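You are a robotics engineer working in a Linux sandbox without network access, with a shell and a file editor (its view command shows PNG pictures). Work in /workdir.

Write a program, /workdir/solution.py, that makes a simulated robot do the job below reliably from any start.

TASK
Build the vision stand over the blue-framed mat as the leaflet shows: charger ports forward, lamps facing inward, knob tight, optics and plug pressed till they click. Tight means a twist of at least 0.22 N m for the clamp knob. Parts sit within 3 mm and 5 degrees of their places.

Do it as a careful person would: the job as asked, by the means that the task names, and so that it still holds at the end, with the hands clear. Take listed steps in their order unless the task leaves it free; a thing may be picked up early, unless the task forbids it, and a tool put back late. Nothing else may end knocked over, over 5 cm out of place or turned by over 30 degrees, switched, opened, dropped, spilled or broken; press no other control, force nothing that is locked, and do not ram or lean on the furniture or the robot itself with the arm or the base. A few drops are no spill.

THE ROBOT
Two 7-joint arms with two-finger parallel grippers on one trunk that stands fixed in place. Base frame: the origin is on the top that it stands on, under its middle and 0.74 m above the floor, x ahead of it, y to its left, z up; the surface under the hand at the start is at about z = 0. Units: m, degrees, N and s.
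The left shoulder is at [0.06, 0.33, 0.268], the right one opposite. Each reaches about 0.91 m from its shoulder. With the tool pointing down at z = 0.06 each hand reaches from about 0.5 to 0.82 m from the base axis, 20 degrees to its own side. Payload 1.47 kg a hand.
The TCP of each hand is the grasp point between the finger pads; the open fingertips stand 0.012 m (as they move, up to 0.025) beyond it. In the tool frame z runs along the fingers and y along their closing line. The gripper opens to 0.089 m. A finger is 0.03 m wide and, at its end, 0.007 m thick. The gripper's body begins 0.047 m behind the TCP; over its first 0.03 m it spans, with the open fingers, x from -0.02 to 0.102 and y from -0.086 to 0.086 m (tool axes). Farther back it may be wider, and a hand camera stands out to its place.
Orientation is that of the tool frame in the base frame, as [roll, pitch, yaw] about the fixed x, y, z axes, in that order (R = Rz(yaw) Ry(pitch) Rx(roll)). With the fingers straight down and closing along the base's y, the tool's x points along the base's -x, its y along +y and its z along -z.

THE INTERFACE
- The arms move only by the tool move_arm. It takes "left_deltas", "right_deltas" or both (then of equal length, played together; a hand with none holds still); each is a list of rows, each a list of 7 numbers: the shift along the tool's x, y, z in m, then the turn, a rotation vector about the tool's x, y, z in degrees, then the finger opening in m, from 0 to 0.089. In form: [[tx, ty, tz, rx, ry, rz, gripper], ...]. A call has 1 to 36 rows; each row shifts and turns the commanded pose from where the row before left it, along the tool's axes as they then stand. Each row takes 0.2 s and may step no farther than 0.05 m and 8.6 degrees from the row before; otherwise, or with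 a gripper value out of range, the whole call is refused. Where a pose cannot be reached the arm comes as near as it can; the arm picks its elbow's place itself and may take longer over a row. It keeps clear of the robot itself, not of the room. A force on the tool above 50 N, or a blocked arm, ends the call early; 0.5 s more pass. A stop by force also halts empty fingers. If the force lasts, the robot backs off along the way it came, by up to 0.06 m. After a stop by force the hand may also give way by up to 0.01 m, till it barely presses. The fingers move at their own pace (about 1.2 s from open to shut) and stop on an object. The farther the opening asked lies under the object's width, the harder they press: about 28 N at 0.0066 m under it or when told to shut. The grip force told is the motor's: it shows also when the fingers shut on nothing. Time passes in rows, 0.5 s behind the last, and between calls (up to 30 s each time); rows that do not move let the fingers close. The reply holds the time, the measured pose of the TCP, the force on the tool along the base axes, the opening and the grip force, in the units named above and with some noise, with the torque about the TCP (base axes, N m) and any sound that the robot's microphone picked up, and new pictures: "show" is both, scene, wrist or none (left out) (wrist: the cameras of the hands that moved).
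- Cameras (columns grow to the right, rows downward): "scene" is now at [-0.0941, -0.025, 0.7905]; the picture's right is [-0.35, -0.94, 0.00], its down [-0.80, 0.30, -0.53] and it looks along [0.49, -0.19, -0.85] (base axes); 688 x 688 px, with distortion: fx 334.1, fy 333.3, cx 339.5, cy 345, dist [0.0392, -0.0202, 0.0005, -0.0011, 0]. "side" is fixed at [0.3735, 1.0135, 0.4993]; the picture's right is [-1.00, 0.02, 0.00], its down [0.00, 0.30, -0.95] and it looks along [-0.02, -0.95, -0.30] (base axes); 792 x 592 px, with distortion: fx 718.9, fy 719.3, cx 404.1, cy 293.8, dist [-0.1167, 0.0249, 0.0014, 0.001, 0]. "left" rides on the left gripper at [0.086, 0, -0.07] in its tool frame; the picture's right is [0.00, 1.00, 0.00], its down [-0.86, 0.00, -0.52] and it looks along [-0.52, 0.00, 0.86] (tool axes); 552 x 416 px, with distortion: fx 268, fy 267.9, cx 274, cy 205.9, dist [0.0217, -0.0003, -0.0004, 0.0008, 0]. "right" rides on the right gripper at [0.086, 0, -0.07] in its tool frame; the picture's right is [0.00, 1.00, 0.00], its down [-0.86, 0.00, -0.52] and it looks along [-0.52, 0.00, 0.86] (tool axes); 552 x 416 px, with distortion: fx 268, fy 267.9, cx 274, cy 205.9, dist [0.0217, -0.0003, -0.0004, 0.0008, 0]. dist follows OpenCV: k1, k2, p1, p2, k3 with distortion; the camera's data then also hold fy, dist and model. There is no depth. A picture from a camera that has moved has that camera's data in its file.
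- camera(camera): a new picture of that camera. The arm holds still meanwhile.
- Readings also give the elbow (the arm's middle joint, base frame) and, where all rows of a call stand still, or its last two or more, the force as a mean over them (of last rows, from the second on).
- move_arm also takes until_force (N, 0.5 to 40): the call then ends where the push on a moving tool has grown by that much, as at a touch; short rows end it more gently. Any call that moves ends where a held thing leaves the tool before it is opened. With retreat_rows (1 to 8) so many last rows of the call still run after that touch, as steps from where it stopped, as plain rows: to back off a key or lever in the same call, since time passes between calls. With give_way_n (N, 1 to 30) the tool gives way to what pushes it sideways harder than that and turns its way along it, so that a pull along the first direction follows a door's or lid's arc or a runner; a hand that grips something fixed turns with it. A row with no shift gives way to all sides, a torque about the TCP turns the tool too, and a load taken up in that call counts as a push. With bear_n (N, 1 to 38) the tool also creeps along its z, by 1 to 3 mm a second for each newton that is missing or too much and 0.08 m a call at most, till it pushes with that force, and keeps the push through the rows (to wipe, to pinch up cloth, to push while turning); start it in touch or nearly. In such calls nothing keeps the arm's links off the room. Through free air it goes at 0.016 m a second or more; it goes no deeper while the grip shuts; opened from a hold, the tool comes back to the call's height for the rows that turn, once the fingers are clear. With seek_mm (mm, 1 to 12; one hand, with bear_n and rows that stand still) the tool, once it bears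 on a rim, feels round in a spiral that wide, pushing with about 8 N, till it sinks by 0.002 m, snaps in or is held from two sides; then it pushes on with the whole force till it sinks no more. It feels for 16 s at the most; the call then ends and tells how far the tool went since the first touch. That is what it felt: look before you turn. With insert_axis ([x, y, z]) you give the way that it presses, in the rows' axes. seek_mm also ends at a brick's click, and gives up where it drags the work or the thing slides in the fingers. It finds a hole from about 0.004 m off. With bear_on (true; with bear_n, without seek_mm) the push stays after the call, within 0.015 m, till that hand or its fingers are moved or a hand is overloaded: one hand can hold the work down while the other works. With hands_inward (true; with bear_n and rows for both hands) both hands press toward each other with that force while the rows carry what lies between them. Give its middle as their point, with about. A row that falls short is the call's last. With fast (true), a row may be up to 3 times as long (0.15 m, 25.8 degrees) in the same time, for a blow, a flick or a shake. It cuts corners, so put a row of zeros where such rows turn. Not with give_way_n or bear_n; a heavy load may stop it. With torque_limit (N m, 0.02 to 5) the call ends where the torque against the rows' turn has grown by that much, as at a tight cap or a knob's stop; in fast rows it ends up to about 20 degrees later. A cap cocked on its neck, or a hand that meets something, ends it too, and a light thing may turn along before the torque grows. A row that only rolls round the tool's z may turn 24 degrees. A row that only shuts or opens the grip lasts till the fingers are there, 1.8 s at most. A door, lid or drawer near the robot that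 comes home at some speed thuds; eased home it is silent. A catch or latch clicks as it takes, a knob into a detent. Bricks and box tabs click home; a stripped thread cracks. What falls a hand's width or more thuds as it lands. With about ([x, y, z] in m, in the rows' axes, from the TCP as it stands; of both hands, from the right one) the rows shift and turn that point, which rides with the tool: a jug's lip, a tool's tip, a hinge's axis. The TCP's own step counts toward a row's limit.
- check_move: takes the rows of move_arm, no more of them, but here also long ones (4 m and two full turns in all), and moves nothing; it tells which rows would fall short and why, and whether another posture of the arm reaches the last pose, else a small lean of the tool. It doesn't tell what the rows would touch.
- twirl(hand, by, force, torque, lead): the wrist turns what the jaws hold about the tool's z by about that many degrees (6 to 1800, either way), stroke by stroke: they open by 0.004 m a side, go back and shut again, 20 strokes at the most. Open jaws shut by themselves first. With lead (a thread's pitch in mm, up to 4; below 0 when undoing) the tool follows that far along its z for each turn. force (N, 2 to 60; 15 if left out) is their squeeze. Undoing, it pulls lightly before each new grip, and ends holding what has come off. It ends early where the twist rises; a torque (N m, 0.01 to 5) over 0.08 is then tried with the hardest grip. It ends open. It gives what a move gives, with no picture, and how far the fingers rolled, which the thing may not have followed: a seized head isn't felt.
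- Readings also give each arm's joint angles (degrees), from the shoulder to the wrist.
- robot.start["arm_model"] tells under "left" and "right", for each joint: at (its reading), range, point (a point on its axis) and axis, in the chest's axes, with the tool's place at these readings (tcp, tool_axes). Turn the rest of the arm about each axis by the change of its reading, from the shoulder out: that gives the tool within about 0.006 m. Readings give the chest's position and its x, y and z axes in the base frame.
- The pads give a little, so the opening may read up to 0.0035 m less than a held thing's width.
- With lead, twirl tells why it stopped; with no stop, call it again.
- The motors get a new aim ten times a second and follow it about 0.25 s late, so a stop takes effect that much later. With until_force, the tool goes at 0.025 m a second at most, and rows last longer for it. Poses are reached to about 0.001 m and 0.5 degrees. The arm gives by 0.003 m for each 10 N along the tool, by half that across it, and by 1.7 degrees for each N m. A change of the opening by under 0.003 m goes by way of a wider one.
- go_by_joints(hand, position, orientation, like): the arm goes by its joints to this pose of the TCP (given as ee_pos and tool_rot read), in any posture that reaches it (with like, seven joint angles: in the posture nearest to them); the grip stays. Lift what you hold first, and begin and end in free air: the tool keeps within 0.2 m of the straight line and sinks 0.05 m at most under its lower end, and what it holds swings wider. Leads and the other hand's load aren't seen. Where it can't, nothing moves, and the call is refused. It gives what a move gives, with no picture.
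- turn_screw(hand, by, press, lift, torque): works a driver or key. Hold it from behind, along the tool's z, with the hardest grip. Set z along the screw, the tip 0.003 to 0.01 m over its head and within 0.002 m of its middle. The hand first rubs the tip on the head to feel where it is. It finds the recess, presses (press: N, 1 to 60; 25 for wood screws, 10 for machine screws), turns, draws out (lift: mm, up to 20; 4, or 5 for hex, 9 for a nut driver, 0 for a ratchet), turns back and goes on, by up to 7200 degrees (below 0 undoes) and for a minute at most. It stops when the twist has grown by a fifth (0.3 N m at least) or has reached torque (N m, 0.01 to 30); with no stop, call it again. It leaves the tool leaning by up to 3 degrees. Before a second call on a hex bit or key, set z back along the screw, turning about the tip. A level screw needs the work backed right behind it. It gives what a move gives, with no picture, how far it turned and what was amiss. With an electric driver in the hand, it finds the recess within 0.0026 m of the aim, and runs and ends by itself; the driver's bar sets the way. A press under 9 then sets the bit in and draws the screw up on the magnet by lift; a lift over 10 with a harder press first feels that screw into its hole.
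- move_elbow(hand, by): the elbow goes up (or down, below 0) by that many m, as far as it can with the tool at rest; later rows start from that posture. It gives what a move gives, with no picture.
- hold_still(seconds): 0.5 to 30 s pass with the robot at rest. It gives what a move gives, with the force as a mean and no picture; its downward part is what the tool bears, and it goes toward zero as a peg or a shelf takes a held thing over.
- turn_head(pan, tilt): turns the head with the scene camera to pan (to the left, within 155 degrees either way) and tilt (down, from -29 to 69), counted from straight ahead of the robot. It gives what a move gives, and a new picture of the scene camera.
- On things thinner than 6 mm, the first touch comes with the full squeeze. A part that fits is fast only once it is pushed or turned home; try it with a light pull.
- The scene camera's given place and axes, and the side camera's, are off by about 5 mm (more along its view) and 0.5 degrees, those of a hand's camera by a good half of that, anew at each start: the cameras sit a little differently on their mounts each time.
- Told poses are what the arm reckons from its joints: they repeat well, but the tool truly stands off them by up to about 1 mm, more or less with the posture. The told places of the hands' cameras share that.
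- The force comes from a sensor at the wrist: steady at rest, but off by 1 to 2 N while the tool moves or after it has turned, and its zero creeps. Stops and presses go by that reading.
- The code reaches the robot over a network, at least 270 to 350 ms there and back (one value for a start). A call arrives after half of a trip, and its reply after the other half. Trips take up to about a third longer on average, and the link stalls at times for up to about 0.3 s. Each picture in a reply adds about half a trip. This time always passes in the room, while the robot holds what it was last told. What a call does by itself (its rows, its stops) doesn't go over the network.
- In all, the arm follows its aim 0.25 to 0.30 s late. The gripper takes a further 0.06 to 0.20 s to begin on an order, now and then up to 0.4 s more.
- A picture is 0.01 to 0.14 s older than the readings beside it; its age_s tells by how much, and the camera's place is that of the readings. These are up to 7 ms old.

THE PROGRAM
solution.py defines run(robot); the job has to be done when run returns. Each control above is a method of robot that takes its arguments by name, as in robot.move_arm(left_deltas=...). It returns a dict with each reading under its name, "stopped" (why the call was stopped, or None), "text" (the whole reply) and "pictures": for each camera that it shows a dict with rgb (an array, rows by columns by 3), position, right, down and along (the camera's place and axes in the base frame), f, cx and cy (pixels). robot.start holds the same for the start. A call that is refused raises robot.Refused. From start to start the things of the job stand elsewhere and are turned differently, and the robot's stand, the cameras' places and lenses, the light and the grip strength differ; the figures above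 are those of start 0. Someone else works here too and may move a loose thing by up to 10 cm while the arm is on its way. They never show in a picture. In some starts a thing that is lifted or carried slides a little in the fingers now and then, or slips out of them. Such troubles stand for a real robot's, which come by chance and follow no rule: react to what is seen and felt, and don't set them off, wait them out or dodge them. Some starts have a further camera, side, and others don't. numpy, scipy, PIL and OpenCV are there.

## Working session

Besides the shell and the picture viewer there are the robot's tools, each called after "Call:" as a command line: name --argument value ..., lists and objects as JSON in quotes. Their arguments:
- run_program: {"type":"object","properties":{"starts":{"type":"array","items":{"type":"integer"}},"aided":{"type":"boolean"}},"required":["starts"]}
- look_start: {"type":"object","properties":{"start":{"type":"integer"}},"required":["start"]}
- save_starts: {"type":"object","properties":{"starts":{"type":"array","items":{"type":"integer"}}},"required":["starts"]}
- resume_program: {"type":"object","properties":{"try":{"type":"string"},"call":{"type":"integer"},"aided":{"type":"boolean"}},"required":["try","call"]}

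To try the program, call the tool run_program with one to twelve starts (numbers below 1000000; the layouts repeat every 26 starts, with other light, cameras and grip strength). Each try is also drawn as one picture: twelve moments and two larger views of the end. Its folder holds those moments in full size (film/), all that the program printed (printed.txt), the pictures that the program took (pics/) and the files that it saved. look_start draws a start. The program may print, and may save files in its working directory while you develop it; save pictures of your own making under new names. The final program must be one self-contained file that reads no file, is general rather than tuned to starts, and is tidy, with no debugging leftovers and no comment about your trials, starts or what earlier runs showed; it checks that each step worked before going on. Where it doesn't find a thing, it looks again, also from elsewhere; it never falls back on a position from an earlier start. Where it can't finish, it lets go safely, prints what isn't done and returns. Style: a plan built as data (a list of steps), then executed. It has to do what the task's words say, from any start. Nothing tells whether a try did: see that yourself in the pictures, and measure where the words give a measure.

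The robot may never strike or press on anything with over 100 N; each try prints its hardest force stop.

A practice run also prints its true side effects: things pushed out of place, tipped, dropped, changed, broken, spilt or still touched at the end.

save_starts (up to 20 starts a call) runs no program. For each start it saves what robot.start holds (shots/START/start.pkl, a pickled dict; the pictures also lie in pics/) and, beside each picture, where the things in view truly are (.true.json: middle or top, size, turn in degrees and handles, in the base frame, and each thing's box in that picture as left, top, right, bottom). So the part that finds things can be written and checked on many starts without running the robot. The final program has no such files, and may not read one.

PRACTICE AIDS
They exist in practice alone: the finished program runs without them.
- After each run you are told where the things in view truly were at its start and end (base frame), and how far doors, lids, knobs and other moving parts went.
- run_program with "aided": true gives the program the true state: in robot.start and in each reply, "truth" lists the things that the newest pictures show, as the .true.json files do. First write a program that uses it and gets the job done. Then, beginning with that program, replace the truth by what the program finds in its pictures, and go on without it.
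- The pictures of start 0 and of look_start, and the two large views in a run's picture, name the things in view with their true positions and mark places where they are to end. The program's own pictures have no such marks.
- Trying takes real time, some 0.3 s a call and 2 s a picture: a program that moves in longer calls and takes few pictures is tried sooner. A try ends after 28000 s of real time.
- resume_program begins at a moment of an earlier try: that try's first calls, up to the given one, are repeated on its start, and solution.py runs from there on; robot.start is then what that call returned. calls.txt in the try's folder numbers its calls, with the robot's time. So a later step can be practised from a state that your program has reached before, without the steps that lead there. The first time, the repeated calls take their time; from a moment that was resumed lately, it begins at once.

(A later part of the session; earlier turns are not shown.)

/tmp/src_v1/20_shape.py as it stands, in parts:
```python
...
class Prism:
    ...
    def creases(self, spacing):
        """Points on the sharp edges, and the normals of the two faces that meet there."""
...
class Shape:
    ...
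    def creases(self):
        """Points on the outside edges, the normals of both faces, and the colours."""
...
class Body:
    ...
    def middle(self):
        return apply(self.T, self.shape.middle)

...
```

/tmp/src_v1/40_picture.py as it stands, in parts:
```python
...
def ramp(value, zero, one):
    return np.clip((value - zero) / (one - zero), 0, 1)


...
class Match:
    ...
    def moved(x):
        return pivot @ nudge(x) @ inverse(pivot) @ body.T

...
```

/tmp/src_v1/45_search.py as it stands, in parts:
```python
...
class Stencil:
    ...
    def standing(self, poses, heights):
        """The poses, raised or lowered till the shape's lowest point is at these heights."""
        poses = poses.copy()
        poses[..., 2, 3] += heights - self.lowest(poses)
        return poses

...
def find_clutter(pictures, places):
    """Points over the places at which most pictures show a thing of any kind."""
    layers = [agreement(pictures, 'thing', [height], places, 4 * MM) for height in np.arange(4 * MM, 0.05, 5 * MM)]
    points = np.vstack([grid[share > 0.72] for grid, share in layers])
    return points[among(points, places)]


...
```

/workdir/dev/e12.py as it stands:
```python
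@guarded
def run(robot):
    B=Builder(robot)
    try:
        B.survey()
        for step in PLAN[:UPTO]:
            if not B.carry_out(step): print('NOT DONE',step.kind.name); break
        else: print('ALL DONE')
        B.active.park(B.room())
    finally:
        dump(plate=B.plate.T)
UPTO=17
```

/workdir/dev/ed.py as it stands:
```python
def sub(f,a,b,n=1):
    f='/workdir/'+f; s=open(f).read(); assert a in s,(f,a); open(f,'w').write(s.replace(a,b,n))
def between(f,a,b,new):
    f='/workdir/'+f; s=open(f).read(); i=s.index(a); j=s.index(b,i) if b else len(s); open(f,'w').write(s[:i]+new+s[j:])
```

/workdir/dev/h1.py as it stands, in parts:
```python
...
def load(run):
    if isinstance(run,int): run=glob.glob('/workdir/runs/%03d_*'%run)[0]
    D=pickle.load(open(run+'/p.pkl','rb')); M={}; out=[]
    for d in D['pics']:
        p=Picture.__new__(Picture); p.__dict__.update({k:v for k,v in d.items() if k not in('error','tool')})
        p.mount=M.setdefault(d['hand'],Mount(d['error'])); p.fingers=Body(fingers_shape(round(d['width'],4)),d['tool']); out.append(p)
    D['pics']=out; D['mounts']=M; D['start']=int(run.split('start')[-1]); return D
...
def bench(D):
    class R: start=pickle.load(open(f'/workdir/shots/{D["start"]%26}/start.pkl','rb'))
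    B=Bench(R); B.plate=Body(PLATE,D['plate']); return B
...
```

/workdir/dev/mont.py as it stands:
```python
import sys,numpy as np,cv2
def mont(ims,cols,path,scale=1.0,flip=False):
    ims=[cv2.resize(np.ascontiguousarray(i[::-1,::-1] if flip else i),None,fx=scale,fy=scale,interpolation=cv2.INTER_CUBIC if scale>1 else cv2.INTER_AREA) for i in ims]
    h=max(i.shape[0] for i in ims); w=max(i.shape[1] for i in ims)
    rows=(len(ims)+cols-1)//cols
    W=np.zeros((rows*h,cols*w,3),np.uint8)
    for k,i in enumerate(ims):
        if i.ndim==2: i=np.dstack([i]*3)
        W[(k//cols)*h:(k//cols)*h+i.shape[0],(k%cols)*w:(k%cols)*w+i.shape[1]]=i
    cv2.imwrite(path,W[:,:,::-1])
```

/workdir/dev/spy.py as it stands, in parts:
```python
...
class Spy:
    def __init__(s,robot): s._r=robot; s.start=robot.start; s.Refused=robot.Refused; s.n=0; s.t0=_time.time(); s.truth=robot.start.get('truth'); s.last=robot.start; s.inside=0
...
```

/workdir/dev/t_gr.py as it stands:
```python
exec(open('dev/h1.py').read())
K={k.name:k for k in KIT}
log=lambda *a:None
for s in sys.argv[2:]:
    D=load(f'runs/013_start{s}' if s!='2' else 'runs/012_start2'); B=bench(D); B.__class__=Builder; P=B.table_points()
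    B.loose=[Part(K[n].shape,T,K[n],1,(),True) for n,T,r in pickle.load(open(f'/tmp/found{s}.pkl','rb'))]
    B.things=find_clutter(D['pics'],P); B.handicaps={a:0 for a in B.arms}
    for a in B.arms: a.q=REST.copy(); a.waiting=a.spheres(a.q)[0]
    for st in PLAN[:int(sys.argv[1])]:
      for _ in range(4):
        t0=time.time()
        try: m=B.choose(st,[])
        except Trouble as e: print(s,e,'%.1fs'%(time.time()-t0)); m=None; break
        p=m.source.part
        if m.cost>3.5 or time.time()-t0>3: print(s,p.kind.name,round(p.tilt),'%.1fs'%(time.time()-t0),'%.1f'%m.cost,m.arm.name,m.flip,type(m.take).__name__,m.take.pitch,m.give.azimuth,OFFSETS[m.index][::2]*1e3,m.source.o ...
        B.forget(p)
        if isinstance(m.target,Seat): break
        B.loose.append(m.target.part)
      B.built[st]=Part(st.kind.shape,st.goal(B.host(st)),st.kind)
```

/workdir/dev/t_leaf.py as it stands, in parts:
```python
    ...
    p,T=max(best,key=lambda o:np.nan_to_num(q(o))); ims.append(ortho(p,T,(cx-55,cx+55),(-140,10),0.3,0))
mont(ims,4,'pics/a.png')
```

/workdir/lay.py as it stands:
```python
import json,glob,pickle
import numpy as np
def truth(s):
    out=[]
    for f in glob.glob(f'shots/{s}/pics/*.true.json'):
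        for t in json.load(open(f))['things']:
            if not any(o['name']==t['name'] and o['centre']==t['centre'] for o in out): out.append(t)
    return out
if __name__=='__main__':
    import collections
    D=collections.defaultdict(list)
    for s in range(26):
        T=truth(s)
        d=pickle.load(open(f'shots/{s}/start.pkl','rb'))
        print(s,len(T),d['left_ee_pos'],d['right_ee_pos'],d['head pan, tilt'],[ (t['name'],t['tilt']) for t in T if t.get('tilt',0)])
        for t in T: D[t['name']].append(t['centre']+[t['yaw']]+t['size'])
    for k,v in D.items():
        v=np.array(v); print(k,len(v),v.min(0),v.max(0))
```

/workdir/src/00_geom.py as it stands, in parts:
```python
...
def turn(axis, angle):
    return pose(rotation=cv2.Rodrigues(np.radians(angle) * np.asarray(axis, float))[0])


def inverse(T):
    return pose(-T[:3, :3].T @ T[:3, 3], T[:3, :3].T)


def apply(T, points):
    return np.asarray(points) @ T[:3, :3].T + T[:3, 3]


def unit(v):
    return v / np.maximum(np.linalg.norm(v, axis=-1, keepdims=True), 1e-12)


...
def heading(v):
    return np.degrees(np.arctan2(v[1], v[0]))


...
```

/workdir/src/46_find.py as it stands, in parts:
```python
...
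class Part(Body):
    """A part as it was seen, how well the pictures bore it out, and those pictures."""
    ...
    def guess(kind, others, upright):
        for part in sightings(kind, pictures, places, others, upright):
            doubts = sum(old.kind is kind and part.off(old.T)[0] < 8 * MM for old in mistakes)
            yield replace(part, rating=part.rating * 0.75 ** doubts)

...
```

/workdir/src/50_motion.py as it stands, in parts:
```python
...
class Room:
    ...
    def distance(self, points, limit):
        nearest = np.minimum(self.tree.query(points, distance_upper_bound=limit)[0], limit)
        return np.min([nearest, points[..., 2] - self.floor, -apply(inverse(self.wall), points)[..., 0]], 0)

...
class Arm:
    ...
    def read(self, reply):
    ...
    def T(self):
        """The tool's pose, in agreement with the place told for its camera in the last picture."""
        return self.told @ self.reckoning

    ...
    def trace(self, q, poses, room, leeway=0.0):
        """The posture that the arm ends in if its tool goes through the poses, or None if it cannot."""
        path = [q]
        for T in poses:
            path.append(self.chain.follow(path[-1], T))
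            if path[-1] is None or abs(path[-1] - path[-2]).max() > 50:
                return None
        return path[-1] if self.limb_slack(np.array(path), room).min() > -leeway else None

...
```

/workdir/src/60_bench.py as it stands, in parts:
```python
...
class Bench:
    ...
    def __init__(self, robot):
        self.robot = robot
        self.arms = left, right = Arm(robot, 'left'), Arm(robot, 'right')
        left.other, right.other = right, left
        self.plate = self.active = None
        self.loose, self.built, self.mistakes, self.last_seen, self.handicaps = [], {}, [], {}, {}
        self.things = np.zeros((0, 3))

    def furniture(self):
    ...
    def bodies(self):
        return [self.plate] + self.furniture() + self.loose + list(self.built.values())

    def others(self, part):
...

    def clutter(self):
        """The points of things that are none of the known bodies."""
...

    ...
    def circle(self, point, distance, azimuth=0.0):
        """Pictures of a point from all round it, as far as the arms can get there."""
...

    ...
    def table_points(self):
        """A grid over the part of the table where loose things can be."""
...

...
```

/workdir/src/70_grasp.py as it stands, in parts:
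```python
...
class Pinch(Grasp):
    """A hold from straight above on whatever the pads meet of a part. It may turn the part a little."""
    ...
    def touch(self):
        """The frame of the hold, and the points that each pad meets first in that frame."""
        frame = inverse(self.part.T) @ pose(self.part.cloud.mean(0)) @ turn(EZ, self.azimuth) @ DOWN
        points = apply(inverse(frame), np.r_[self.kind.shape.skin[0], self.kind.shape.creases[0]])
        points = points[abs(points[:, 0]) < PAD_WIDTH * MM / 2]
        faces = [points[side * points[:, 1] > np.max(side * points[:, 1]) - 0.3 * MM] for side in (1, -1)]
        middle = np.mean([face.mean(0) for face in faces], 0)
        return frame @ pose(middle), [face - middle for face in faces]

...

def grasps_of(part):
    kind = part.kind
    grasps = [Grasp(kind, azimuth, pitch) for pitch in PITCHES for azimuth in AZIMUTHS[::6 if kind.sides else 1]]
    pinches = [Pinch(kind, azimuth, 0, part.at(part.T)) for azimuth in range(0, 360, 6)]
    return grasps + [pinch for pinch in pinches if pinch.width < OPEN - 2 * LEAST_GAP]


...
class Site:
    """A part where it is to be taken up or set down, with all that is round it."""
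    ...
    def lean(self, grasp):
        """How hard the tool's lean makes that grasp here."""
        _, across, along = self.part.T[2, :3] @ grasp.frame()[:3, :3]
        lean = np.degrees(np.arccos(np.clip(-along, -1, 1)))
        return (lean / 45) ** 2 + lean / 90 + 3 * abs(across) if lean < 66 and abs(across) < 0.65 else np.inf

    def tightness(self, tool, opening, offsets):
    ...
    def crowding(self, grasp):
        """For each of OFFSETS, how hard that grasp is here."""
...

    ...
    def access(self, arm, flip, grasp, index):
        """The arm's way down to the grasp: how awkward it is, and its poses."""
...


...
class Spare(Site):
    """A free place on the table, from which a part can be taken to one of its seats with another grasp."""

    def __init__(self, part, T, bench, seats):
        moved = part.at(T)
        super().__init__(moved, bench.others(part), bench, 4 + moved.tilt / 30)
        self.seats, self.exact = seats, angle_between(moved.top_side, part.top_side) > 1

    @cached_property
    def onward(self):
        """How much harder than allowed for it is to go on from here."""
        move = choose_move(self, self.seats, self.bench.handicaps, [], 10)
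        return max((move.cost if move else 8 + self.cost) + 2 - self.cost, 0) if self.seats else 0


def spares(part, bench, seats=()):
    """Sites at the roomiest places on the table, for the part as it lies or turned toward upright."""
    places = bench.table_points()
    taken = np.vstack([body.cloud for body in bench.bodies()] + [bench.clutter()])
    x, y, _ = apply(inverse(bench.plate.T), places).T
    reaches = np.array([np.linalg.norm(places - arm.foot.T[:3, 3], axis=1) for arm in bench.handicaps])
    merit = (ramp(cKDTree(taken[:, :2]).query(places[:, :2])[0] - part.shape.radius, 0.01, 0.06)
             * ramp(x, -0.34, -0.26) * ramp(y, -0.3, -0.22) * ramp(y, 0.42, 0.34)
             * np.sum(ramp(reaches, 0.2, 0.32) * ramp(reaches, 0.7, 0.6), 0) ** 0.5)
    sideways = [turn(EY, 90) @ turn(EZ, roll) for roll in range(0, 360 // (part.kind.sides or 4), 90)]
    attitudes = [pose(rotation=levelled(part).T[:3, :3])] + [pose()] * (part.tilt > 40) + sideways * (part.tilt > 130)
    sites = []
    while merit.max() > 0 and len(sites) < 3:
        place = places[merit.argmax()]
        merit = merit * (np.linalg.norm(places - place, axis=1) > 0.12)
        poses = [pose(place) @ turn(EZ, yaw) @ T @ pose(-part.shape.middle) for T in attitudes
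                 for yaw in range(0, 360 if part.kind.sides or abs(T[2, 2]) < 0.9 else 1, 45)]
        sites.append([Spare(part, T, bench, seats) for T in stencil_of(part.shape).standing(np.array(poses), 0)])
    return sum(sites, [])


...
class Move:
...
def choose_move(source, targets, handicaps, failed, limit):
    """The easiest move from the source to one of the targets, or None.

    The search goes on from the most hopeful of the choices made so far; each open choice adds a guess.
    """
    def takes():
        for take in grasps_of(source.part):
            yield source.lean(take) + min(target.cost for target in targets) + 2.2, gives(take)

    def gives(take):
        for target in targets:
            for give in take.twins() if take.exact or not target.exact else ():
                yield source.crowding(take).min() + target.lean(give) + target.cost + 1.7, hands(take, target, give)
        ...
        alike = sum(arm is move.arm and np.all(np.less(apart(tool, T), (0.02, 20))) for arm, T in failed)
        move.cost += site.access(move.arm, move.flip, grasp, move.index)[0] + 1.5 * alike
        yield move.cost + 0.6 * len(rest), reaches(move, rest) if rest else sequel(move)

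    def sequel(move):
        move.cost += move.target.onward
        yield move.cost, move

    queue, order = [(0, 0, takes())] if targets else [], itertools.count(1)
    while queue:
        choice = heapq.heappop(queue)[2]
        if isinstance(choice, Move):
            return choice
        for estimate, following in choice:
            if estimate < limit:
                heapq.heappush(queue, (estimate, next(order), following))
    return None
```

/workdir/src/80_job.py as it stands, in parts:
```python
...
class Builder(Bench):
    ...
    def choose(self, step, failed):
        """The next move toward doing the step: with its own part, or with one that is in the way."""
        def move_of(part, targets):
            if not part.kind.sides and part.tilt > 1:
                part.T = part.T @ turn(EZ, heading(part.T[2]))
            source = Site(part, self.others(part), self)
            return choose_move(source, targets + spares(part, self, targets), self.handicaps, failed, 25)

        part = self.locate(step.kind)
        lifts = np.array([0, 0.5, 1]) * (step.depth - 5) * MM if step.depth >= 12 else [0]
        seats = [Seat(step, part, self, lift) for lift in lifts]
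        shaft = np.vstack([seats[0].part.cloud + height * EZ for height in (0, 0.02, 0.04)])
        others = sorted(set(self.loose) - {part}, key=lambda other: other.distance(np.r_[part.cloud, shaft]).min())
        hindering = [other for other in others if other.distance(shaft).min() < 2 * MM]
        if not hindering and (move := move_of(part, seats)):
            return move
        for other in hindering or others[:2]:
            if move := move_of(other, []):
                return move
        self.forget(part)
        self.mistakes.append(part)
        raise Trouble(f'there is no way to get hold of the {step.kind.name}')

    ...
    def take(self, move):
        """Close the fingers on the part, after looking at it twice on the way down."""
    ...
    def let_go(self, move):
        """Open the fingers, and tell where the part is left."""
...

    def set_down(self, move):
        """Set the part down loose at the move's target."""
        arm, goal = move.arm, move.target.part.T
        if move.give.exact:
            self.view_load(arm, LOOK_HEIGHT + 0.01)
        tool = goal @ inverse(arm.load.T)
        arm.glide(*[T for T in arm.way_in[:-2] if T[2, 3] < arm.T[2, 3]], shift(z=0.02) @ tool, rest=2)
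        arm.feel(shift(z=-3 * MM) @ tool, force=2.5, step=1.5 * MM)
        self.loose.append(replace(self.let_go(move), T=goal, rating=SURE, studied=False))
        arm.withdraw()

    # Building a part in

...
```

```bash
cd /workdir && export OMP_NUM_THREADS=1 OPENBLAS_NUM_THREADS=1; python3 -m cProfile -o /tmp/prof dev/t_gr.py 1 2 | cut -c1-150; python3 -c "
import pstats; pstats.Stats('/tmp/prof').sort_stats('cumtime').print_stats(28)" | grep -v "^$" | cut -c1-130 | tail -28
cat > dev/t_top.py <<'E'
exec(open('dev/h1.py').read())
K={k.name:k for k in KIT}
ims=[]
for s in sys.argv[1:]:
    D=load(f'runs/013_start{s}' if s!='2' else 'runs/012_start2'); B=bench(D); P=B.table_points()
    B.loose=[Part(K[n].shape,T,K[n],1,(),True) for n,T,r in pickle.load(open(f'/tmp/found{s}.pkl','rb'))]
    B.things=find_clutter(D['pics'],P); B.handicaps={a:0 for a in B.arms}
    im=np.full((560,620,3),255,np.uint8); inv=inverse(B.plate.T)
    def px(p): p=apply(inv,p); return np.c_[(0.5-p[:,1])*700,(0.4-p[:,0])*700].astype(int)
    def dots(p,c):
        for u in px(p): cv2.circle(im,tuple(u.tolist()),1,c,-1)
    for b in B.bodies(): dots(apply(b.T,b.shape.creases[0]),(0,0,200) if b in B.loose else (150,150,150))
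    dots(B.clutter(),(255,0,0))
    for p in B.loose: cv2.putText(im,p.kind.name,tuple(px(p.middle[None])[0].tolist()),0,0.35,(0,100,0),1)
    dots(np.array([x.part.middle for x in spares(B.loose[[p.kind for p in B.loose].index(PEGS['red'])],B)]),(255,0,255))
    ims.append(im)
mont(ims,2,'pics/a.png')
E
python3 dev/t_top.py 2 14
```

```text
2 black peg 0 63.2s 4.0 right 0 Grasp 15 45 [2.5 4. ] 0.03 Seat 0.0 0
    419/1    0.009    0.000   67.282   67.282 {built-in method builtins.exec}
        1    0.000    0.000   67.282   67.282 dev/t_gr.py:1(<module>)
        1    0.000    0.000   63.151   63.151 /workdir/src/80_job.py:16(choose)
        1    0.024    0.024   63.135   63.135 /workdir/src/80_job.py:18(move_of)
        1    0.187    0.187   62.636   62.636 /workdir/src/70_grasp.py:257(choose_move)
    47714    0.119    0.000   52.443    0.001 /workdir/src/70_grasp.py:277(reaches)
     1242    0.017    0.000   51.870    0.042 /workdir/src/70_grasp.py:191(access)
     3265    0.161    0.000   43.904    0.013 /workdir/src/50_motion.py:132(postures)
     2966    0.100    0.000   31.708    0.011 /workdir/src/50_motion.py:123(trace)
    25571    3.741    0.000   25.419    0.001 /workdir/src/10_kin.py:78(follow)
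     4066    0.343    0.000   16.695    0.004 /workdir/src/50_motion.py:102(limb_slack)
    20553    1.381    0.000   16.426    0.001 /workdir/src/70_grasp.py:109(clearance)
    39402    0.073    0.000   13.269    0.000 /workdir/src/20_shape.py:189(distance)
    40935    0.849    0.000   12.616    0.000 /workdir/src/20_shape.py:103(distance)
   192470    3.167    0.000   11.077    0.000 /workdir/src/20_shape.py:13(distance)
   109001    2.957    0.000   10.413    0.000 /workdir/src/10_kin.py:34(frames)
     4066    8.971    0.002    9.427    0.002 /workdir/src/50_motion.py:17(distance)
      492    0.015    0.000    9.350    0.019 /workdir/src/70_grasp.py:167(crowding)
      496    0.105    0.000    8.808    0.018 /workdir/src/70_grasp.py:156(tightness)
      483    0.067    0.000    7.900    0.016 /workdir/src/70_grasp.py:180(paths)
     1488    0.006    0.000    7.726    0.005 {built-in method builtins.all}
    16062    0.117    0.000    7.720    0.000 /workdir/src/70_grasp.py:187(<genexpr>)
   384940    7.419    0.000    7.419    0.000 /workdir/src/20_shape.py:20(join)
    41160    0.109    0.000    7.365    0.000 /workdir/src/70_grasp.py:271(hands)
     8132    5.139    0.001    5.505    0.001 /workdir/src/50_motion.py:25(gaps)
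   775932    3.093    0.000    3.564    0.000 /workdir/src/10_kin.py:3(spin)
```

View /workdir/pics/a.png

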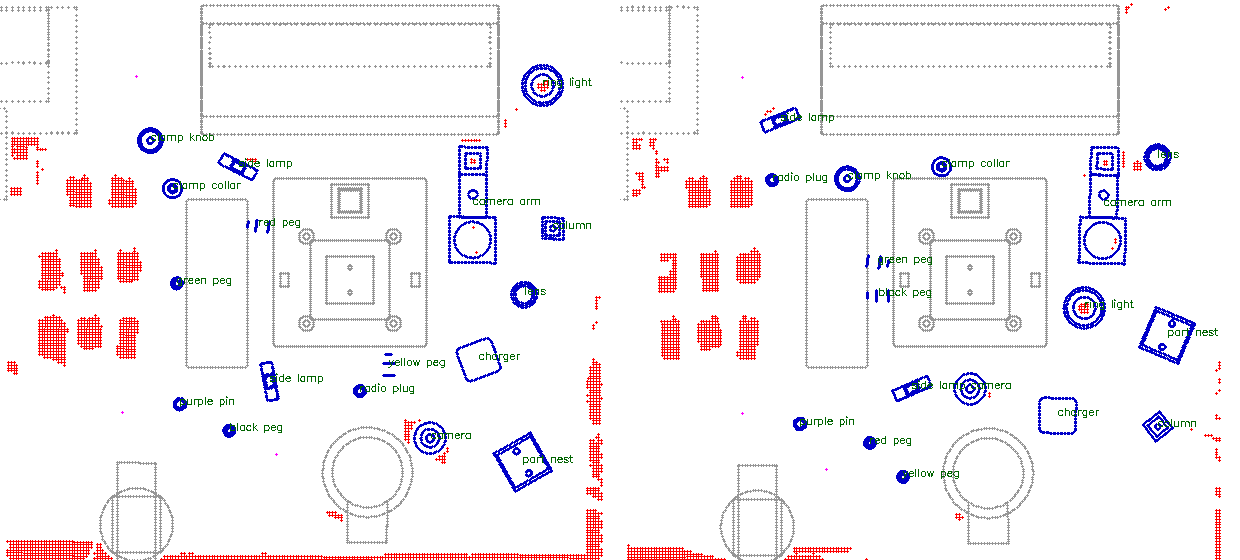

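```bash
cd /workdir && python3 - <<'E'
exec(open('dev/ed.py').read())
f='src/70_grasp.py'
sub(f,'def grasps_of(part):','def grasps_of(part, yaw):')
sub(f,'Pinch(kind, azimuth, 0, part.at(part.T)) for azimuth in range(0, 360, 6)','Pinch(kind, yaw + azimuth, 0, part.at(part.T)) for azimuth in range(0, 360, 10)')
sub(f,'grasps_of(source.part):','grasps_of(source.part, heading(source.bench.plate.T[:, 0])):')
sub(f,'''        return (lean / 45) ** 2 + lean / 90 + 3 * abs(across) if lean < 66 and abs(across) < 0.65 else np.inf
''','''        if lean > (66 if grasp.exact else 35) or abs(across) > 0.65:
            return np.inf
        return (lean / 45) ** 2 + lean / 90 + 5 * abs(across) + 0.5 * (not grasp.exact)
''')
between(f,'    queue, order =','','''    queues, order = [[(0, 0, takes())] if targets else [], [], [], [], [], [], [(limit, 0, None)]], itertools.count(1)
    while True:
        effort = sum(site.access.cache_info().misses + site.crowding.cache_info().misses / 3
                     for site in (source, *targets))
        cost, _, best = queues[-1][0]
        bound = cost / (1 + effort / 500) if best else cost
        if not any(queue and queue[0][0] < bound for queue in queues[:-1]):
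            return best
        for queue, following in itertools.pairwise(queues):
            if queue and queue[0][0] < bound:
                for estimate, choice in heapq.heappop(queue)[2]:
                    heapq.heappush(following, (estimate, next(order), choice))


''')
sub(f,'''    The search goes on from the most hopeful of the choices made so far; each open choice adds a guess.
''','''    A move is chosen in stages, each of which turns a guessed cost into a known one. Every round takes the
    most hopeful move of each stage one stage further. The longer the search, the less it insists on the best.
''')
sub(f,'''self.bench.handicaps, [], 10)
        return max((move.cost if move else 8 + self.cost) + 2 - self.cost, 0) if self.seats else 0''','''self.bench.handicaps, [], 4 + self.cost)
        return (max(move.cost + 1.5 - self.cost, 0) if move else 8) if self.seats else 0''')
sub(f,'4 + moved.tilt / 30','4 + moved.tilt / 20')
between(f,'def spares','    sideways =','''def spares(part, bench, seats=()):
    """Sites at the roomiest places on the table or the plate, for the part as it lies or turned toward upright."""
    places = bench.table_points()
    places[:, 2] = DECK * (bench.plate.distance(places + DECK / 2 * EZ) < 0)
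    taken = np.vstack([body.cloud for body in bench.others(bench.plate)]
                      + [bench.clutter(), apply(bench.plate.T, PLATE.creases[0][PLATE.creases[3] != 'blue'])])
    room = cKDTree(taken[:, :2]).query(places[:, :2])[0] - part.shape.radius
    x, y, _ = apply(inverse(bench.plate.T), places).T
    reaches = np.array([np.linalg.norm(places - arm.foot.T[:3, 3], axis=1) for arm in bench.handicaps])
    merit = (np.where(places[:, 2] > 0, ramp(room, 0.005, 0.025), ramp(room, 0.01, 0.06))
             * ramp(x, -0.34, -0.26) * ramp(y, -0.3, -0.22) * ramp(y, 0.42, 0.34)
             * np.sum(ramp(reaches, 0.2, 0.32) * ramp(reaches, 0.7, 0.6), 0) ** 0.5)
''')
sub(f,'standing(np.array(poses), 0)','standing(np.array(poses), place[2])')
sub(f,'"""A free place on the table, from','"""A free place, from')
f='src/50_motion.py'
sub(f,'''        for T in poses:
            path.append''','''        for T in poses[::-3][::-1]:
            path.append''')
sub(f,'abs(path[-1] - path[-2]).max() > 50','abs(path[-1] - path[-2]).max() > 60')
sub('dev/t_gr.py','m.cost>3.5 or time.time()-t0>3','m.cost>4.5 or time.time()-t0>8')
E
export OMP_NUM_THREADS=1 OPENBLAS_NUM_THREADS=1; (timeout 570 python3 dev/t_gr.py 17 0 1 2 4 5 6 > /tmp/a.txt 2>&1 & timeout 570 python3 dev/t_gr.py 17 7 9 12 14 17 22 20 > /tmp/b.txt 2>&1; wait); cat /tmp/a.txt /tmp/b.txt | sed 's/  */ /g'
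```

```text
0 black peg 0 9.3s 4.4 left 0 Grasp -30 300 [-7.5 4. ] 0.03 Seat 0.0 0
0 red peg 89 9.3s 9.4 left 0 Grasp -30 300 [ 7.5 -4. ] 0.03 Seat 0.0 0
0 lens 0 9.1s 10.5 right 0 Grasp -15 300 [7.5 0. ] 0.05 Seat 0.0 0
1 black peg 90 7.8s 17.1 right 0 Grasp -75 180 [0. 2.] 0.023 Spare None 90
1 black peg 90 8.9s 9.2 left 0 Grasp -30 285 [ 7.5 -4. ] 0.03 Seat 0.0 0
1 charger 0 2.5s 4.7 left 0 Grasp -30 180 [ 0. -6.] 0.066 Seat 0 0
2 yellow peg 90 6.0s 18.9 right 1 Grasp -90 180 [0. 4.] 0.03 Spare None 90
2 yellow peg 90 6.2s 9.4 left 0 Grasp 60 135 [-2.5 0. ] 0.03 Seat 0.007 0
2 red peg 90 4.6s 17.8 left 0 Pinch 0 90.23106823253276 [-2.5 2. ] 0.032 Spare None 90
2 red peg 90 5.6s 9.5 left 0 Grasp 60 75 [-2.5 0. ] 0.03 Seat 0.007 0
2 camera 0 4.6s 7.6 right 0 Grasp -30 315 [0. 2.] 0.051 Seat 0 0
4 green peg 90 4.4s 15.4 left 0 Grasp -90 180 [7.5 4. ] 0.021 Spare None 90
4 green peg 90 4.8s 13.0 right 0 Grasp -90 180 [0. 4.] 0.03 Spare None 90
4 green peg 90 7.2s 13.3 right 0 Grasp -90 180 [0. 4.] 0.03 Spare None 90
4 green peg 90 4.9s 13.0 right 0 Grasp -90 180 [0. 4.] 0.03 Spare None 90
4 part nest 0 2.4s 5.9 right 0 Grasp -15 180 [ 0. -2.] 0.074 Seat 0 0
4 charger 0 2.1s 4.7 right 0 Grasp 30 0 [ 0. -4.] 0.066 Seat 0 0
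4 clamp collar 0 2.5s 6.9 right 0 Grasp 15 30 [-5. -2.] 0.04 Seat 0.0 0
4 ring light 0 8.4s 2.6 left 0 Grasp -15 210 [0. 8.] 0.072 Seat 0.0105 0
5 green peg 90 5.7s 17.3 right 0 Pinch 0 269.5910890078373 [2.5 2. ] 0.032 Spare None 90
5 green peg 90 8.1s 15.0 left 0 Grasp -90 180 [0. 4.] 0.03 Spare None 90
5 green peg 90 7.5s 8.8 left 0 Grasp -30 300 [ 7.5 -4. ] 0.03 Seat 0.0 0
5 red peg 90 8.2s 16.4 right 0 Grasp 90 0 [-2.5 4. ] 0.026 Spare None 90
5 red peg 90 7.5s 9.5 right 0 Grasp -45 315 [ 5. -2.] 0.03 Seat 0.007 0
5 side lamp 84 2.9s 12.2 left 0 Grasp 60 90 [ 0. -4.] 0.068 Seat 0.0 0
6 yellow peg 0 12.3s 2.4 left 0 Grasp -15 60 [-5. 4.] 0.03 Seat 0.0 0
6 green peg 90 7.3s 16.7 left 0 Grasp 90 0 [-5. 4.] 0.023 Spare None 90
6 green peg 90 6.4s 10.8 right 0 Grasp -45 105 [ 5. -2.] 0.03 Seat 0.007 0
6 charger 0 2.3s 6.4 right 0 Grasp 45 90 [ 0. -6.] 0.06 Seat 0 0
6 ring light 0 9.8s 4.1 right 0 Grasp 0 90 [0. 6.] 0.072 Seat 0.0 0
6 lens 0 5.9s 4.5 right 0 Grasp 0 90 [0. 6.] 0.05 Seat 0.0 0
7 red peg 0 8.5s 3.2 left 0 Grasp -15 45 [-2.5 4. ] 0.03 Seat 0.0 0
7 side lamp 90 3.3s 10.1 left 0 Grasp -90 90 [12.5 4. ] 0.068 Spare None 90
7 side lamp 90 3.6s 7.6 right 0 Grasp -45 90 [ 2.5 -4. ] 0.068 Seat 0.0 0
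7 ring light 0 10.4s 5.4 right 0 Grasp -15 120 [0. 8.] 0.072 Seat 0.0105 0
9 yellow peg 0 13.5s 8.6 left 0 Grasp -30 285 [-2.5 6. ] 0.03 Seat 0.007 0
9 part nest 0 2.4s 6.0 right 0 Grasp 45 90 [ 7.5 -6. ] 0.076 Seat 0 0
9 side lamp 65 3.9s 10.0 right 0 Grasp 60 180 [ 0. 10.] 0.03 Seat 0.0 0
12 yellow peg 0 9.9s 2.0 left 0 Grasp -15 285 [-5. 4.] 0.03 Seat 0.0 0
12 side lamp 72 1.8s 5.8 right 0 Grasp -45 90 [10. 0.] 0.068 Seat 0.0 0
14 black peg 90 8.0s 15.1 left 0 Grasp -90 180 [2.5 4. ] 0.03 Spare None 90
14 black peg 90 7.0s 9.2 right 0 Grasp -30 150 [ 7.5 -4. ] 0.03 Seat 0.0 0
14 green peg 90 6.5s 23.3 right 0 Grasp 135 0 [ 7.5 -2. ] 0.03 Spare None 90
14 green peg 90 8.8s 19.2 right 0 Grasp -90 180 [0. 4.] 0.03 Spare None 90
14 green peg 90 5.7s 14.6 right 0 Grasp -90 180 [0. 4.] 0.03 Spare None 90
14 green peg 90 8.1s 10.4 right 0 Grasp -30 150 [ 7.5 -4. ] 0.03 Seat 0.0 0
14 charger 0 2.9s 6.2 right 1 Grasp -15 0 [0. 0.] 0.066 Seat 0 0
14 clamp collar 0 2.4s 6.9 right 0 Grasp 15 330 [-5. -2.] 0.04 Seat 0.0 0
17 black peg 90 6.6s 17.8 right 0 Pinch 0 90.23011111518619 [-5. 2.] 0.035 Spare None 90
17 black peg 90 8.1s 10.8 right 0 Grasp -45 60 [ 5. -2.] 0.03 Seat 0.007 0
22 green peg 90 8.1s 19.2 left 0 Pinch 0 270.01824611491037 [-2.5 2. ] 0.033 Spare None 90
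22 green peg 90 7.8s 10.9 right 0 Grasp 60 30 [-2.5 0. ] 0.03 Seat 0.007 0
22 part nest 0 2.7s 6.7 right 1 Grasp 0 0 [0. 2.] 0.074 Seat 0 0
22 lens 0 5.7s 5.1 left 0 Grasp -15 315 [-5. 4.] 0.05 Seat 0.0 0
20 black peg 0 10.0s 4.8 right 0 Grasp 0 0 [0. 6.] 0.03 Seat 0.0 0
20 yellow peg 0 11.9s 6.0 right 1 Grasp 0 45 [0. 6.] 0.03 Seat 0.0 0
20 green peg 0 13.3s 7.0 right 0 Grasp -15 210 [-5. 4.] 0.03 Seat 0.0 0
20 red peg 0 10.8s 3.9 right 0 Grasp 0 0 [0. 6.] 0.03 Seat 0.0 0
20 side lamp 0 2.8s 5.3 right 0 Grasp -30 180 [ 7.5 -6. ] 0.026 Seat 0.0 0
```

```bash
cd /workdir && python3 - <<'E'
exec(open('dev/ed.py').read())
f='src/70_grasp.py'
sub(f,'np.max(side * points[:, 1]) - 0.3 * MM]','np.max(side * points[:, 1]) - 1.5 * MM]')
sub(f,'[face - middle for face in faces]','[(face - middle) * [1, 1, 0] for face in faces]')
sub(f,'''        super().__init__(moved, bench.others(part), bench, 4 + moved.tilt / 20)
''','''        facing = max(unit(arm.foot.middle - moved.middle)[:2] @ T[:2, 2] for arm in bench.handicaps)
        super().__init__(moved, bench.others(part), bench, 4 + moved.tilt / 12 - 2 * facing)
''')
f='src/80_job.py'
between(f,'        def move_of','        part = self.locate','''        def move_of(part, seats):
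            if not part.kind.sides and part.tilt > 1:
                part.T = part.T @ turn(EZ, heading(part.T[2]))
            source = Site(part, self.others(part), self)
            easy = 25 if part.kind in self.set_aside else 8 + part.tilt / 30
            tries = (seats, easy), (spares(part, self, seats), 30), (seats, 25)
            return next(filter(None, (choose_move(source, targets, self.handicaps, failed, limit)
                                      for targets, limit in tries)), None)

''')
sub(f,'''        self.loose.append(replace(self.let_go(move), T=goal, rating=SURE, studied=False))
''','''        self.loose.append(replace(self.let_go(move), T=goal, rating=SURE, studied=False))
        if isinstance(move.target, Spare):
            self.set_aside.add(move.take.kind)
''')
sub(f,"easy = 25 if part.kind in self.set_aside else 8 + part.tilt / 30","easy = 8 + part.tilt / 30 + 4 * (part.kind in self.set_aside)")
sub('src/60_bench.py','''        self.things = np.zeros((0, 3))
''','''        self.things, self.set_aside = np.zeros((0, 3)), set()
''')
sub('dev/t_gr.py','B.loose.append(m.target.part)','B.loose.append(m.target.part); B.set_aside.add(p.kind)')
E
export OMP_NUM_THREADS=1 OPENBLAS_NUM_THREADS=1; (timeout 570 python3 dev/t_gr.py 4 1 2 4 5 > /tmp/a.txt 2>&1 & timeout 570 python3 dev/t_gr.py 4 9 14 17 22 6 > /tmp/b.txt 2>&1; wait); cat /tmp/a.txt /tmp/b.txt | sed 's/  */ /g'; ./mk.sh dev/spy.py dev/e12.py
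```

```text
1 black peg 90 9.2s 14.4 right 0 Grasp 60 0 [-5. 0.] 0.023 Spare None 0
2 yellow peg 90 8.1s 19.3 right 1 Grasp -90 180 [0. 4.] 0.03 Spare None 90
2 yellow peg 90 5.0s 9.9 right 0 Grasp 60 135 [-2.5 0. ] 0.03 Seat 0.007 0
2 red peg 90 5.9s 19.4 left 0 Pinch 0 90.23106823253276 [-2.5 4. ] 0.032 Spare None 90
2 red peg 90 3.9s 11.8 right 0 Grasp 60 75 [-2.5 0. ] 0.023 Seat 0.007 0
4 green peg 90 4.1s 15.2 left 0 Grasp -90 180 [7.5 4. ] 0.021 Spare None 90
4 green peg 90 2.4s 9.1 right 0 Grasp -45 150 [ 5. -2.] 0.03 Seat 0.007 0
5 green peg 90 5.7s 16.2 left 0 Pinch 0 269.5910890078373 [2.5 4. ] 0.032 Spare None 90
5 green peg 90 1.9s 8.8 left 0 Grasp -30 300 [ 7.5 -4. ] 0.03 Seat 0.0 0
5 red peg 90 8.8s 18.8 left 0 Grasp -90 180 [2.5 4. ] 0.026 Spare None 90
5 red peg 90 4.3s 10.4 left 0 Grasp -30 300 [ 7.5 -4. ] 0.026 Seat 0.0 0
9 yellow peg 0 22.1s 10.7 left 0 Grasp -30 210 [-2.5 6. ] 0.03 Spare None 0
14 black peg 90 10.9s 18.1 left 0 Grasp -90 180 [2.5 4. ] 0.03 Spare None 90
14 black peg 90 3.7s 12.2 right 0 Grasp -45 150 [ 5. -2.] 0.03 Seat 0.007 0
14 green peg 90 5.4s 20.0 right 0 Pinch 0 89.86682400705143 [10. 4.] 0.032 Spare None 90
14 green peg 90 3.2s 11.6 right 0 Grasp 60 315 [-2.5 0. ] 0.026 Seat 0.007 0
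17 black peg 90 4.4s 18.0 left 0 Pinch 0 90.23011111518619 [-2.5 4. ] 0.035 Spare None 90
17 black peg 90 2.5s 11.1 left 0 Grasp 60 165 [-2.5 0. ] 0.03 Seat 0.007 0
22 green peg 90 7.8s 18.7 left 0 Pinch 0 270.01824611491037 [-5. 4.] 0.033 Spare None 90
22 green peg 90 5.3s 10.9 right 0 Grasp 60 30 [-2.5 0. ] 0.03 Seat 0.007 0
6 yellow peg 0 11.2s 2.4 left 0 Grasp -15 60 [-5. 4.] 0.03 Seat 0.0 0
6 green peg 90 8.5s 16.7 left 0 Grasp 90 0 [-5. 4.] 0.023 Spare None 90
6 green peg 90 3.3s 10.8 right 0 Grasp -45 105 [ 5. -2.] 0.03 Seat 0.007 0
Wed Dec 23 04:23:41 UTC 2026
```

Call:
run_program --starts '[0,1,2,4,5,7,8,9,10,14,16,17]' --aided true

```text
start 0: the program ran to its end; ended at 1701 s after 528 calls; force stops 0; side effects: none; picture: runs/019_start0/film.png
truly, at the start (base frame, m): corner peg middle [0.483, -0.05, 0.008], turned -5.0 degrees; corner peg middle [0.107, -0.099, 0.015], turned 7.0 degrees; corner peg middle [0.494, -0.174, 0.015], turned 38.0 degrees; corner peg middle [0.124, -0.24, 0.015], turned 175.0 degrees; side lamp middle [0.161, 0.027, 0.032], turned -69.0 degrees; side lamp middle [0.189, -0.263, 0.032], turned 74.0 degrees; part nest middle [0.313, -0.375, 0.008], turned 85.0 degrees; demo charger middle [0.264, -0.462, 0.015], turned -38.0 degrees; column middle [0.508, -0.463, 0.085], turned -66.0 degrees; camera arm middle [0.444, -0.38, 0.01], turned -90.0 degrees; clamp collar middle [0.502, -0.004, 0.005], turned -19.0 degrees; clamp knob middle [0.427, 0.069, 0.011], turned 0.0 degrees; ring light middle [0.417, -0.49, 0.014], turned -71.0 degrees; lens middle [0.136, -0.399, 0.021], turned -124.0 degrees; camera middle [0.196, -0.126, 0.019], turned 54.0 degrees; radio plug middle [0.581, 0.073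, 0.018], turned -50.0 degrees
truly, at the end (base frame, m): corner peg middle [0.273, -0.143, 0.019], turned -146.0 degrees; corner peg middle [0.273, -0.267, 0.019], turned -84.0 degrees; corner peg middle [0.397, -0.143, 0.019], turned 170.0 degrees; corner peg middle [0.397, -0.267, 0.019], turned -162.0 degrees; side lamp middle [0.335, -0.112, 0.036], turned -90.0 degrees; side lamp middle [0.335, -0.298, 0.036], turned 90.0 degrees; part nest middle [0.335, -0.205, 0.024], turned 90.0 degrees; demo charger middle [0.336, -0.205, 0.039], turned -90.0 degrees; column middle [0.447, -0.205, 0.101], turned 0.0 degrees; camera arm middle [0.384, -0.206, 0.155], turned -90.0 degrees; clamp collar middle [0.447, -0.206, 0.17], turned 74.0 degrees; clamp knob middle [0.447, -0.205, 0.186], turned 17.0 degrees; ring light middle [0.334, -0.207, 0.154], turned -3.0 degrees; lens middle [0.334, -0.207, 0.167], turned 150.0 degrees; camera middle [0.334, -0.207, 0.201], turned -73.0 degrees; radio plug middle [0.333, -0.207, 0.228], turned 24.0 degrees
While fitting the ring light: the ring light is not where it was.
While fitting the lens: the right arm fell short: out of reach.
While fitting the lens: the right arm fell short: out of reach.
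While fitting the lens: the right arm fell short: out of reach.
While fitting the lens: the right arm fell short: out of reach.
While fitting the lens: the right arm fell short: out of reach.
While fitting the lens: the right arm fell short: out of reach.
ALL DONE
1939 928 04:56:51

start 1: the simulator could not run this start; take another

start 2: the simulator could not run this start; take another

start 4: the simulator could not run this start; take another

start 5: the simulator could not run this start; take another

start 7: the simulator could not run this start; take another

start 8: the simulator could not run this start; take another

start 9: the simulator could not run this start; take another

start 10: the program ran to its end; ended at 1736 s after 548 calls; force stops 0; side effects: none; picture: runs/019_start10/film.png
truly, at the start (base frame, m): corner peg middle [0.155, -0.006, 0.015], turned -28.0 degrees; corner peg middle [0.34, 0.164, 0.015], turned 83.0 degrees; corner peg middle [0.493, 0.125, 0.015], turned 49.0 degrees; corner peg middle [0.156, -0.052, 0.015], turned -145.0 degrees; side lamp middle [0.411, 0.165, 0.032], turned -105.0 degrees; side lamp middle [0.513, -0.057, 0.032], turned -5.0 degrees; part nest middle [0.247, -0.288, 0.008], turned -163.0 degrees; demo charger middle [0.277, -0.37, 0.015], turned 1.0 degrees; column middle [0.21, -0.401, 0.085], turned -134.0 degrees; camera arm middle [0.571, -0.388, 0.01], turned 105.0 degrees; clamp collar middle [0.489, 0.168, 0.005], turned -10.0 degrees; clamp knob middle [0.483, 0.04, 0.011], turned -91.0 degrees; ring light middle [0.194, -0.168, 0.014], turned -82.0 degrees; lens middle [0.422, -0.305, 0.021], turned 15.0 degrees; camera middle [0.116, -0.14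, 0.019], turned 101.0 degrees; radio plug middle [0.116, 0.128, 0.018], turned 82.0 degrees
truly, at the end (base frame, m): corner peg middle [0.273, -0.043, 0.019], turned -2.0 degrees; corner peg middle [0.273, -0.167, 0.019], turned -5.0 degrees; corner peg middle [0.397, -0.043, 0.019], turned -138.0 degrees; corner peg middle [0.397, -0.167, 0.019], turned -128.0 degrees; side lamp middle [0.335, -0.198, 0.036], turned 90.0 degrees; side lamp middle [0.335, -0.012, 0.036], turned -90.0 degrees; part nest middle [0.335, -0.105, 0.024], turned 90.0 degrees; demo charger middle [0.335, -0.104, 0.039], turned -90.0 degrees; column middle [0.447, -0.105, 0.101], turned -90.0 degrees; camera arm middle [0.384, -0.105, 0.155], turned -90.0 degrees; clamp collar middle [0.447, -0.105, 0.17], turned 21.0 degrees; clamp knob middle [0.447, -0.105, 0.186], turned -65.0 degrees; ring light middle [0.333, -0.105, 0.154], turned -70.0 degrees; lens middle [0.333, -0.105, 0.167], turned -71.0 degrees; camera middle [0.333, -0.105, 0.201], turned 86.0 degrees; radio plug middle [0.333, -0.105, 0.228], turned 96.0 degrees
While fitting the part nest: the part nest lies otherwise than it seemed to.
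While fitting the part nest: the part nest lies otherwise than it seemed to.
While fitting the part nest: the fingers did not get round the part nest.
While fitting the part nest: the fingers did not get round the part nest.
While fitting the charger: the left arm fell short: out of reach.
ALL DONE
1859 971 04:55:30

start 14: the program did not end by itself; ended at 148 s after 59 calls; force stops 0; side effects: none; picture: runs/019_start14/film.png
truly, at the start (base frame, m): corner peg middle [0.103, -0.16, 0.015], turned -165.0 degrees; corner peg middle [0.362, -0.175, 0.008], turned 180.0 degrees; corner peg middle [0.054, -0.208, 0.015], turned -170.0 degrees; corner peg middle [0.312, -0.174, 0.008], turned -176.0 degrees; side lamp middle [0.564, -0.034, 0.032], turned 22.0 degrees; side lamp middle [0.181, -0.222, 0.032], turned -157.0 degrees; part nest middle [0.256, -0.586, 0.008], turned 67.0 degrees; demo charger middle [0.142, -0.429, 0.015], turned 88.0 degrees; column middle [0.126, -0.572, 0.085], turned 129.0 degrees; camera arm middle [0.442, -0.495, 0.01], turned -92.0 degrees; clamp collar middle [0.497, -0.265, 0.005], turned 116.0 degrees; clamp knob middle [0.48, -0.13, 0.011], turned -137.0 degrees; ring light middle [0.295, -0.468, 0.014], turned -35.0 degrees; lens middle [0.51, -0.572, 0.021], turned 158.0 degrees; camera middle [0.18, -0.305, 0.019], turned 72.0 degrees; radio plug middle [0.478, -0.023, 0.018], turned -65.0 degrees
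truly, at the end (base frame, m): corner peg middle [0.103, -0.16, 0.015], turned -165.0 degrees; corner peg middle [0.362, -0.175, 0.008], turned 180.0 degrees; corner peg middle [0.054, -0.208, 0.015], turned -170.0 degrees; corner peg middle [0.312, -0.174, 0.008], turned -176.0 degrees; side lamp middle [0.564, -0.034, 0.032], turned 22.0 degrees; side lamp middle [0.181, -0.222, 0.032], turned -157.0 degrees; part nest middle [0.256, -0.586, 0.008], turned 67.0 degrees; demo charger middle [0.142, -0.429, 0.015], turned 88.0 degrees; column middle [0.126, -0.572, 0.085], turned 129.0 degrees; camera arm middle [0.442, -0.495, 0.01], turned -92.0 degrees; clamp collar middle [0.497, -0.265, 0.005], turned 116.0 degrees; clamp knob middle [0.48, -0.13, 0.011], turned -137.0 degrees; ring light middle [0.295, -0.468, 0.014], turned -35.0 degrees; lens middle [0.51, -0.572, 0.021], turned 158.0 degrees; camera middle [0.18, -0.305, 0.019], turned 72.0 degrees; radio plug middle [0.478, -0.023, 0.018], turned -65.0 degrees

start 16: the program ran to its end; ended at 89 s after 36 calls; force stops 1, the hardest at 50 N; side effects: vision leaflet is still touched; picture: runs/019_start16/film.png
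truly, at the start (base frame, m): corner peg middle [0.145, -0.102, 0.015], turned 39.0 degrees; corner peg middle [0.361, -0.037, 0.015], turned -126.0 degrees; corner peg middle [0.414, -0.023, 0.015], turned -86.0 degrees; corner peg middle [0.131, -0.148, 0.015], turned -49.0 degrees; side lamp middle [0.109, -0.208, 0.032], turned -42.0 degrees; side lamp middle [0.117, -0.055, 0.032], turned -89.0 degrees; part nest middle [0.145, -0.463, 0.008], turned -74.0 degrees; demo charger middle [0.305, -0.496, 0.015], turned 46.0 degrees; column middle [0.414, -0.619, 0.085], turned -178.0 degrees; camera arm middle [0.444, -0.48, 0.01], turned -90.0 degrees; clamp collar middle [0.498, -0.243, 0.005], turned -157.0 degrees; clamp knob middle [0.487, -0.059, 0.011], turned 120.0 degrees; ring light middle [0.03, -0.551, 0.014], turned 110.0 degrees; lens middle [0.442, -0.553, 0.021], turned 113.0 degrees; camera middle [0.336, -0.583, 0.019], turned 24.0 degrees; radio plug middle [0.163, -0.29, 0.018], turned 71.0 degrees
truly, at the end (base frame, m): corner peg middle [0.145, -0.102, 0.015], turned 39.0 degrees; corner peg middle [0.361, -0.037, 0.015], turned -126.0 degrees; corner peg middle [0.414, -0.023, 0.015], turned -86.0 degrees; corner peg middle [0.131, -0.148, 0.015], turned -49.0 degrees; side lamp middle [0.109, -0.208, 0.032], turned -42.0 degrees; side lamp middle [0.117, -0.055, 0.032], turned -89.0 degrees; part nest middle [0.145, -0.463, 0.008], turned -74.0 degrees; demo charger middle [0.305, -0.496, 0.015], turned 46.0 degrees; column middle [0.414, -0.619, 0.085], turned -178.0 degrees; camera arm middle [0.444, -0.48, 0.01], turned -90.0 degrees; clamp collar middle [0.498, -0.243, 0.005], turned -157.0 degrees; clamp knob middle [0.487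, -0.059, 0.011], turned 120.0 degrees; ring light middle [0.03, -0.551, 0.014], turned 110.0 degrees; lens middle [0.442, -0.553, 0.021], turned 113.0 degrees; camera middle [0.336, -0.583, 0.019], turned 24.0 degrees; radio plug middle [0.163, -0.29, 0.018], turned 71.0 degrees
CRASH Trouble('the right arm was stopped: stopped (right hand): the force on the tool passed its limit at 50 N (the readings are from after the stop); the c
91 80 04:26:03

start 17: the simulator could not run this start; take another
```

```bash
cd /workdir; ls runs | grep 019; for s in 14 16; do ls runs/019_start$s; cat runs/019_start$s/printed.txt | tail -3 | cut -c1-300; tail -25 runs/019_start$s/log.txt | grep -v "^  File\|^    [a-z~^]" | cut -c1-330 | tail -8; done; free -m; dmesg 2>/dev/null | tail -5; cat /sys/fs/cgroup/memory.events /sys/fs/cgroup/memory.peak 2>/dev/null
```

```text
019_start0
019_start1
019_start10
019_start14
019_start16
019_start17
019_start2
019_start4
019_start5
019_start7
019_start8
019_start9
calls.txt
film
film.png
log.txt
pics
printed.txt
solution.py
  #52 go_by_joints r  t 131.7 p [566.6  79.5 222.1] F [-1.8 -4.6 -0.6] M [ 0.69 -0.29  0.02] w 88.8 0.1  dq0 q[ 33  43  14  57 -12  84 -45]
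  #53 move_arm r 1r {'show': 'wrist'} t 132.8 p [567.3  78.9 223. ] F [-1.7 -4.3 -0.6] M [ 0.64 -0.24  0.04] w 88.8 0.1 
  #54 go_by_joints r  t 135.7 p [ 586.3 -400.9  303.6] F [-2.3 -6.2 -0.8] M [ 0.91 -0.34 -0.09] w 88.8 0.0  dq0 q[-12  16   7  83  -4  87 -33]
  #55 go_by_joints r  t 137.8 p [ 285.3 -643.1  333.4] F [-2.5 -4.9 -0.5] M [ 0.74 -0.37 -0.07] w 88.8 0.0  dq0 q[-57 -10   0 109   5  91 -21]
  #56 go_by_joints r  t 140.7 p [ -76.2 -623.3  348.8] F [-1.2 -3.  -0.5] M [ 0.45 -0.19  0.01] w 88.8 0.0  dq4 q[-111  -30   -3  125   -1   85    1]
  #57 go_by_joints l  t 143.5 p [326.  374.9 299.2] F [-0.1  0.3  0. ] M [-0.03 -0.1   0.01] w 88.8 0.0  dq0 q[-26 -45  10 142  10  80  80]
  #58 go_by_joints l  t 146.2 p [ 67.2  99.7 222.7] F [-0.1  0.1  0.2] M [ 0.01 -0.12  0.02] w 88.8 0.0  dq3 q[ 58 -61  24 159  22  77 156]
  #59 move_arm l 1r {'show': 'wrist'} t 147.3 p [ 67.6  99.6 222.9] F [-0.1  0.2 -0.1] M [ 0.   -0.11  0.02] w 88.8 0.1 
calls.txt
film
film.png
log.txt
p.pkl
pics
printed.txt
solution.py
CRASH Trouble('the right arm was stopped: stopped (right hand): the force on the tool passed its limit at 50 N (the readings are from after the stop); the c
91 80 04:26:03
         ~^^^^^^^
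    B.survey()
                                                ~~~~~~~~~~~~^^^^^^^^^^^^^^^^^^^^^^^^^^^^
           ~~~~~~~~~^^^^^^^^^^^^^^^^^^^^^^^^^^^^^^^^^^^^^^
                          ~~~~~~~~~~~~~~~~~~~~^^^^^^^^^
<run_path>.Trouble: the right arm was stopped: stopped (right hand): the force on the tool passed its limit at 50 N (the readings are from after the stop); the commanded pose is now the measured one

               total        used        free      shared  buff/cache   available
Mem:            3984         341        3442          13         424        3643
Swap:              0           0           0
```

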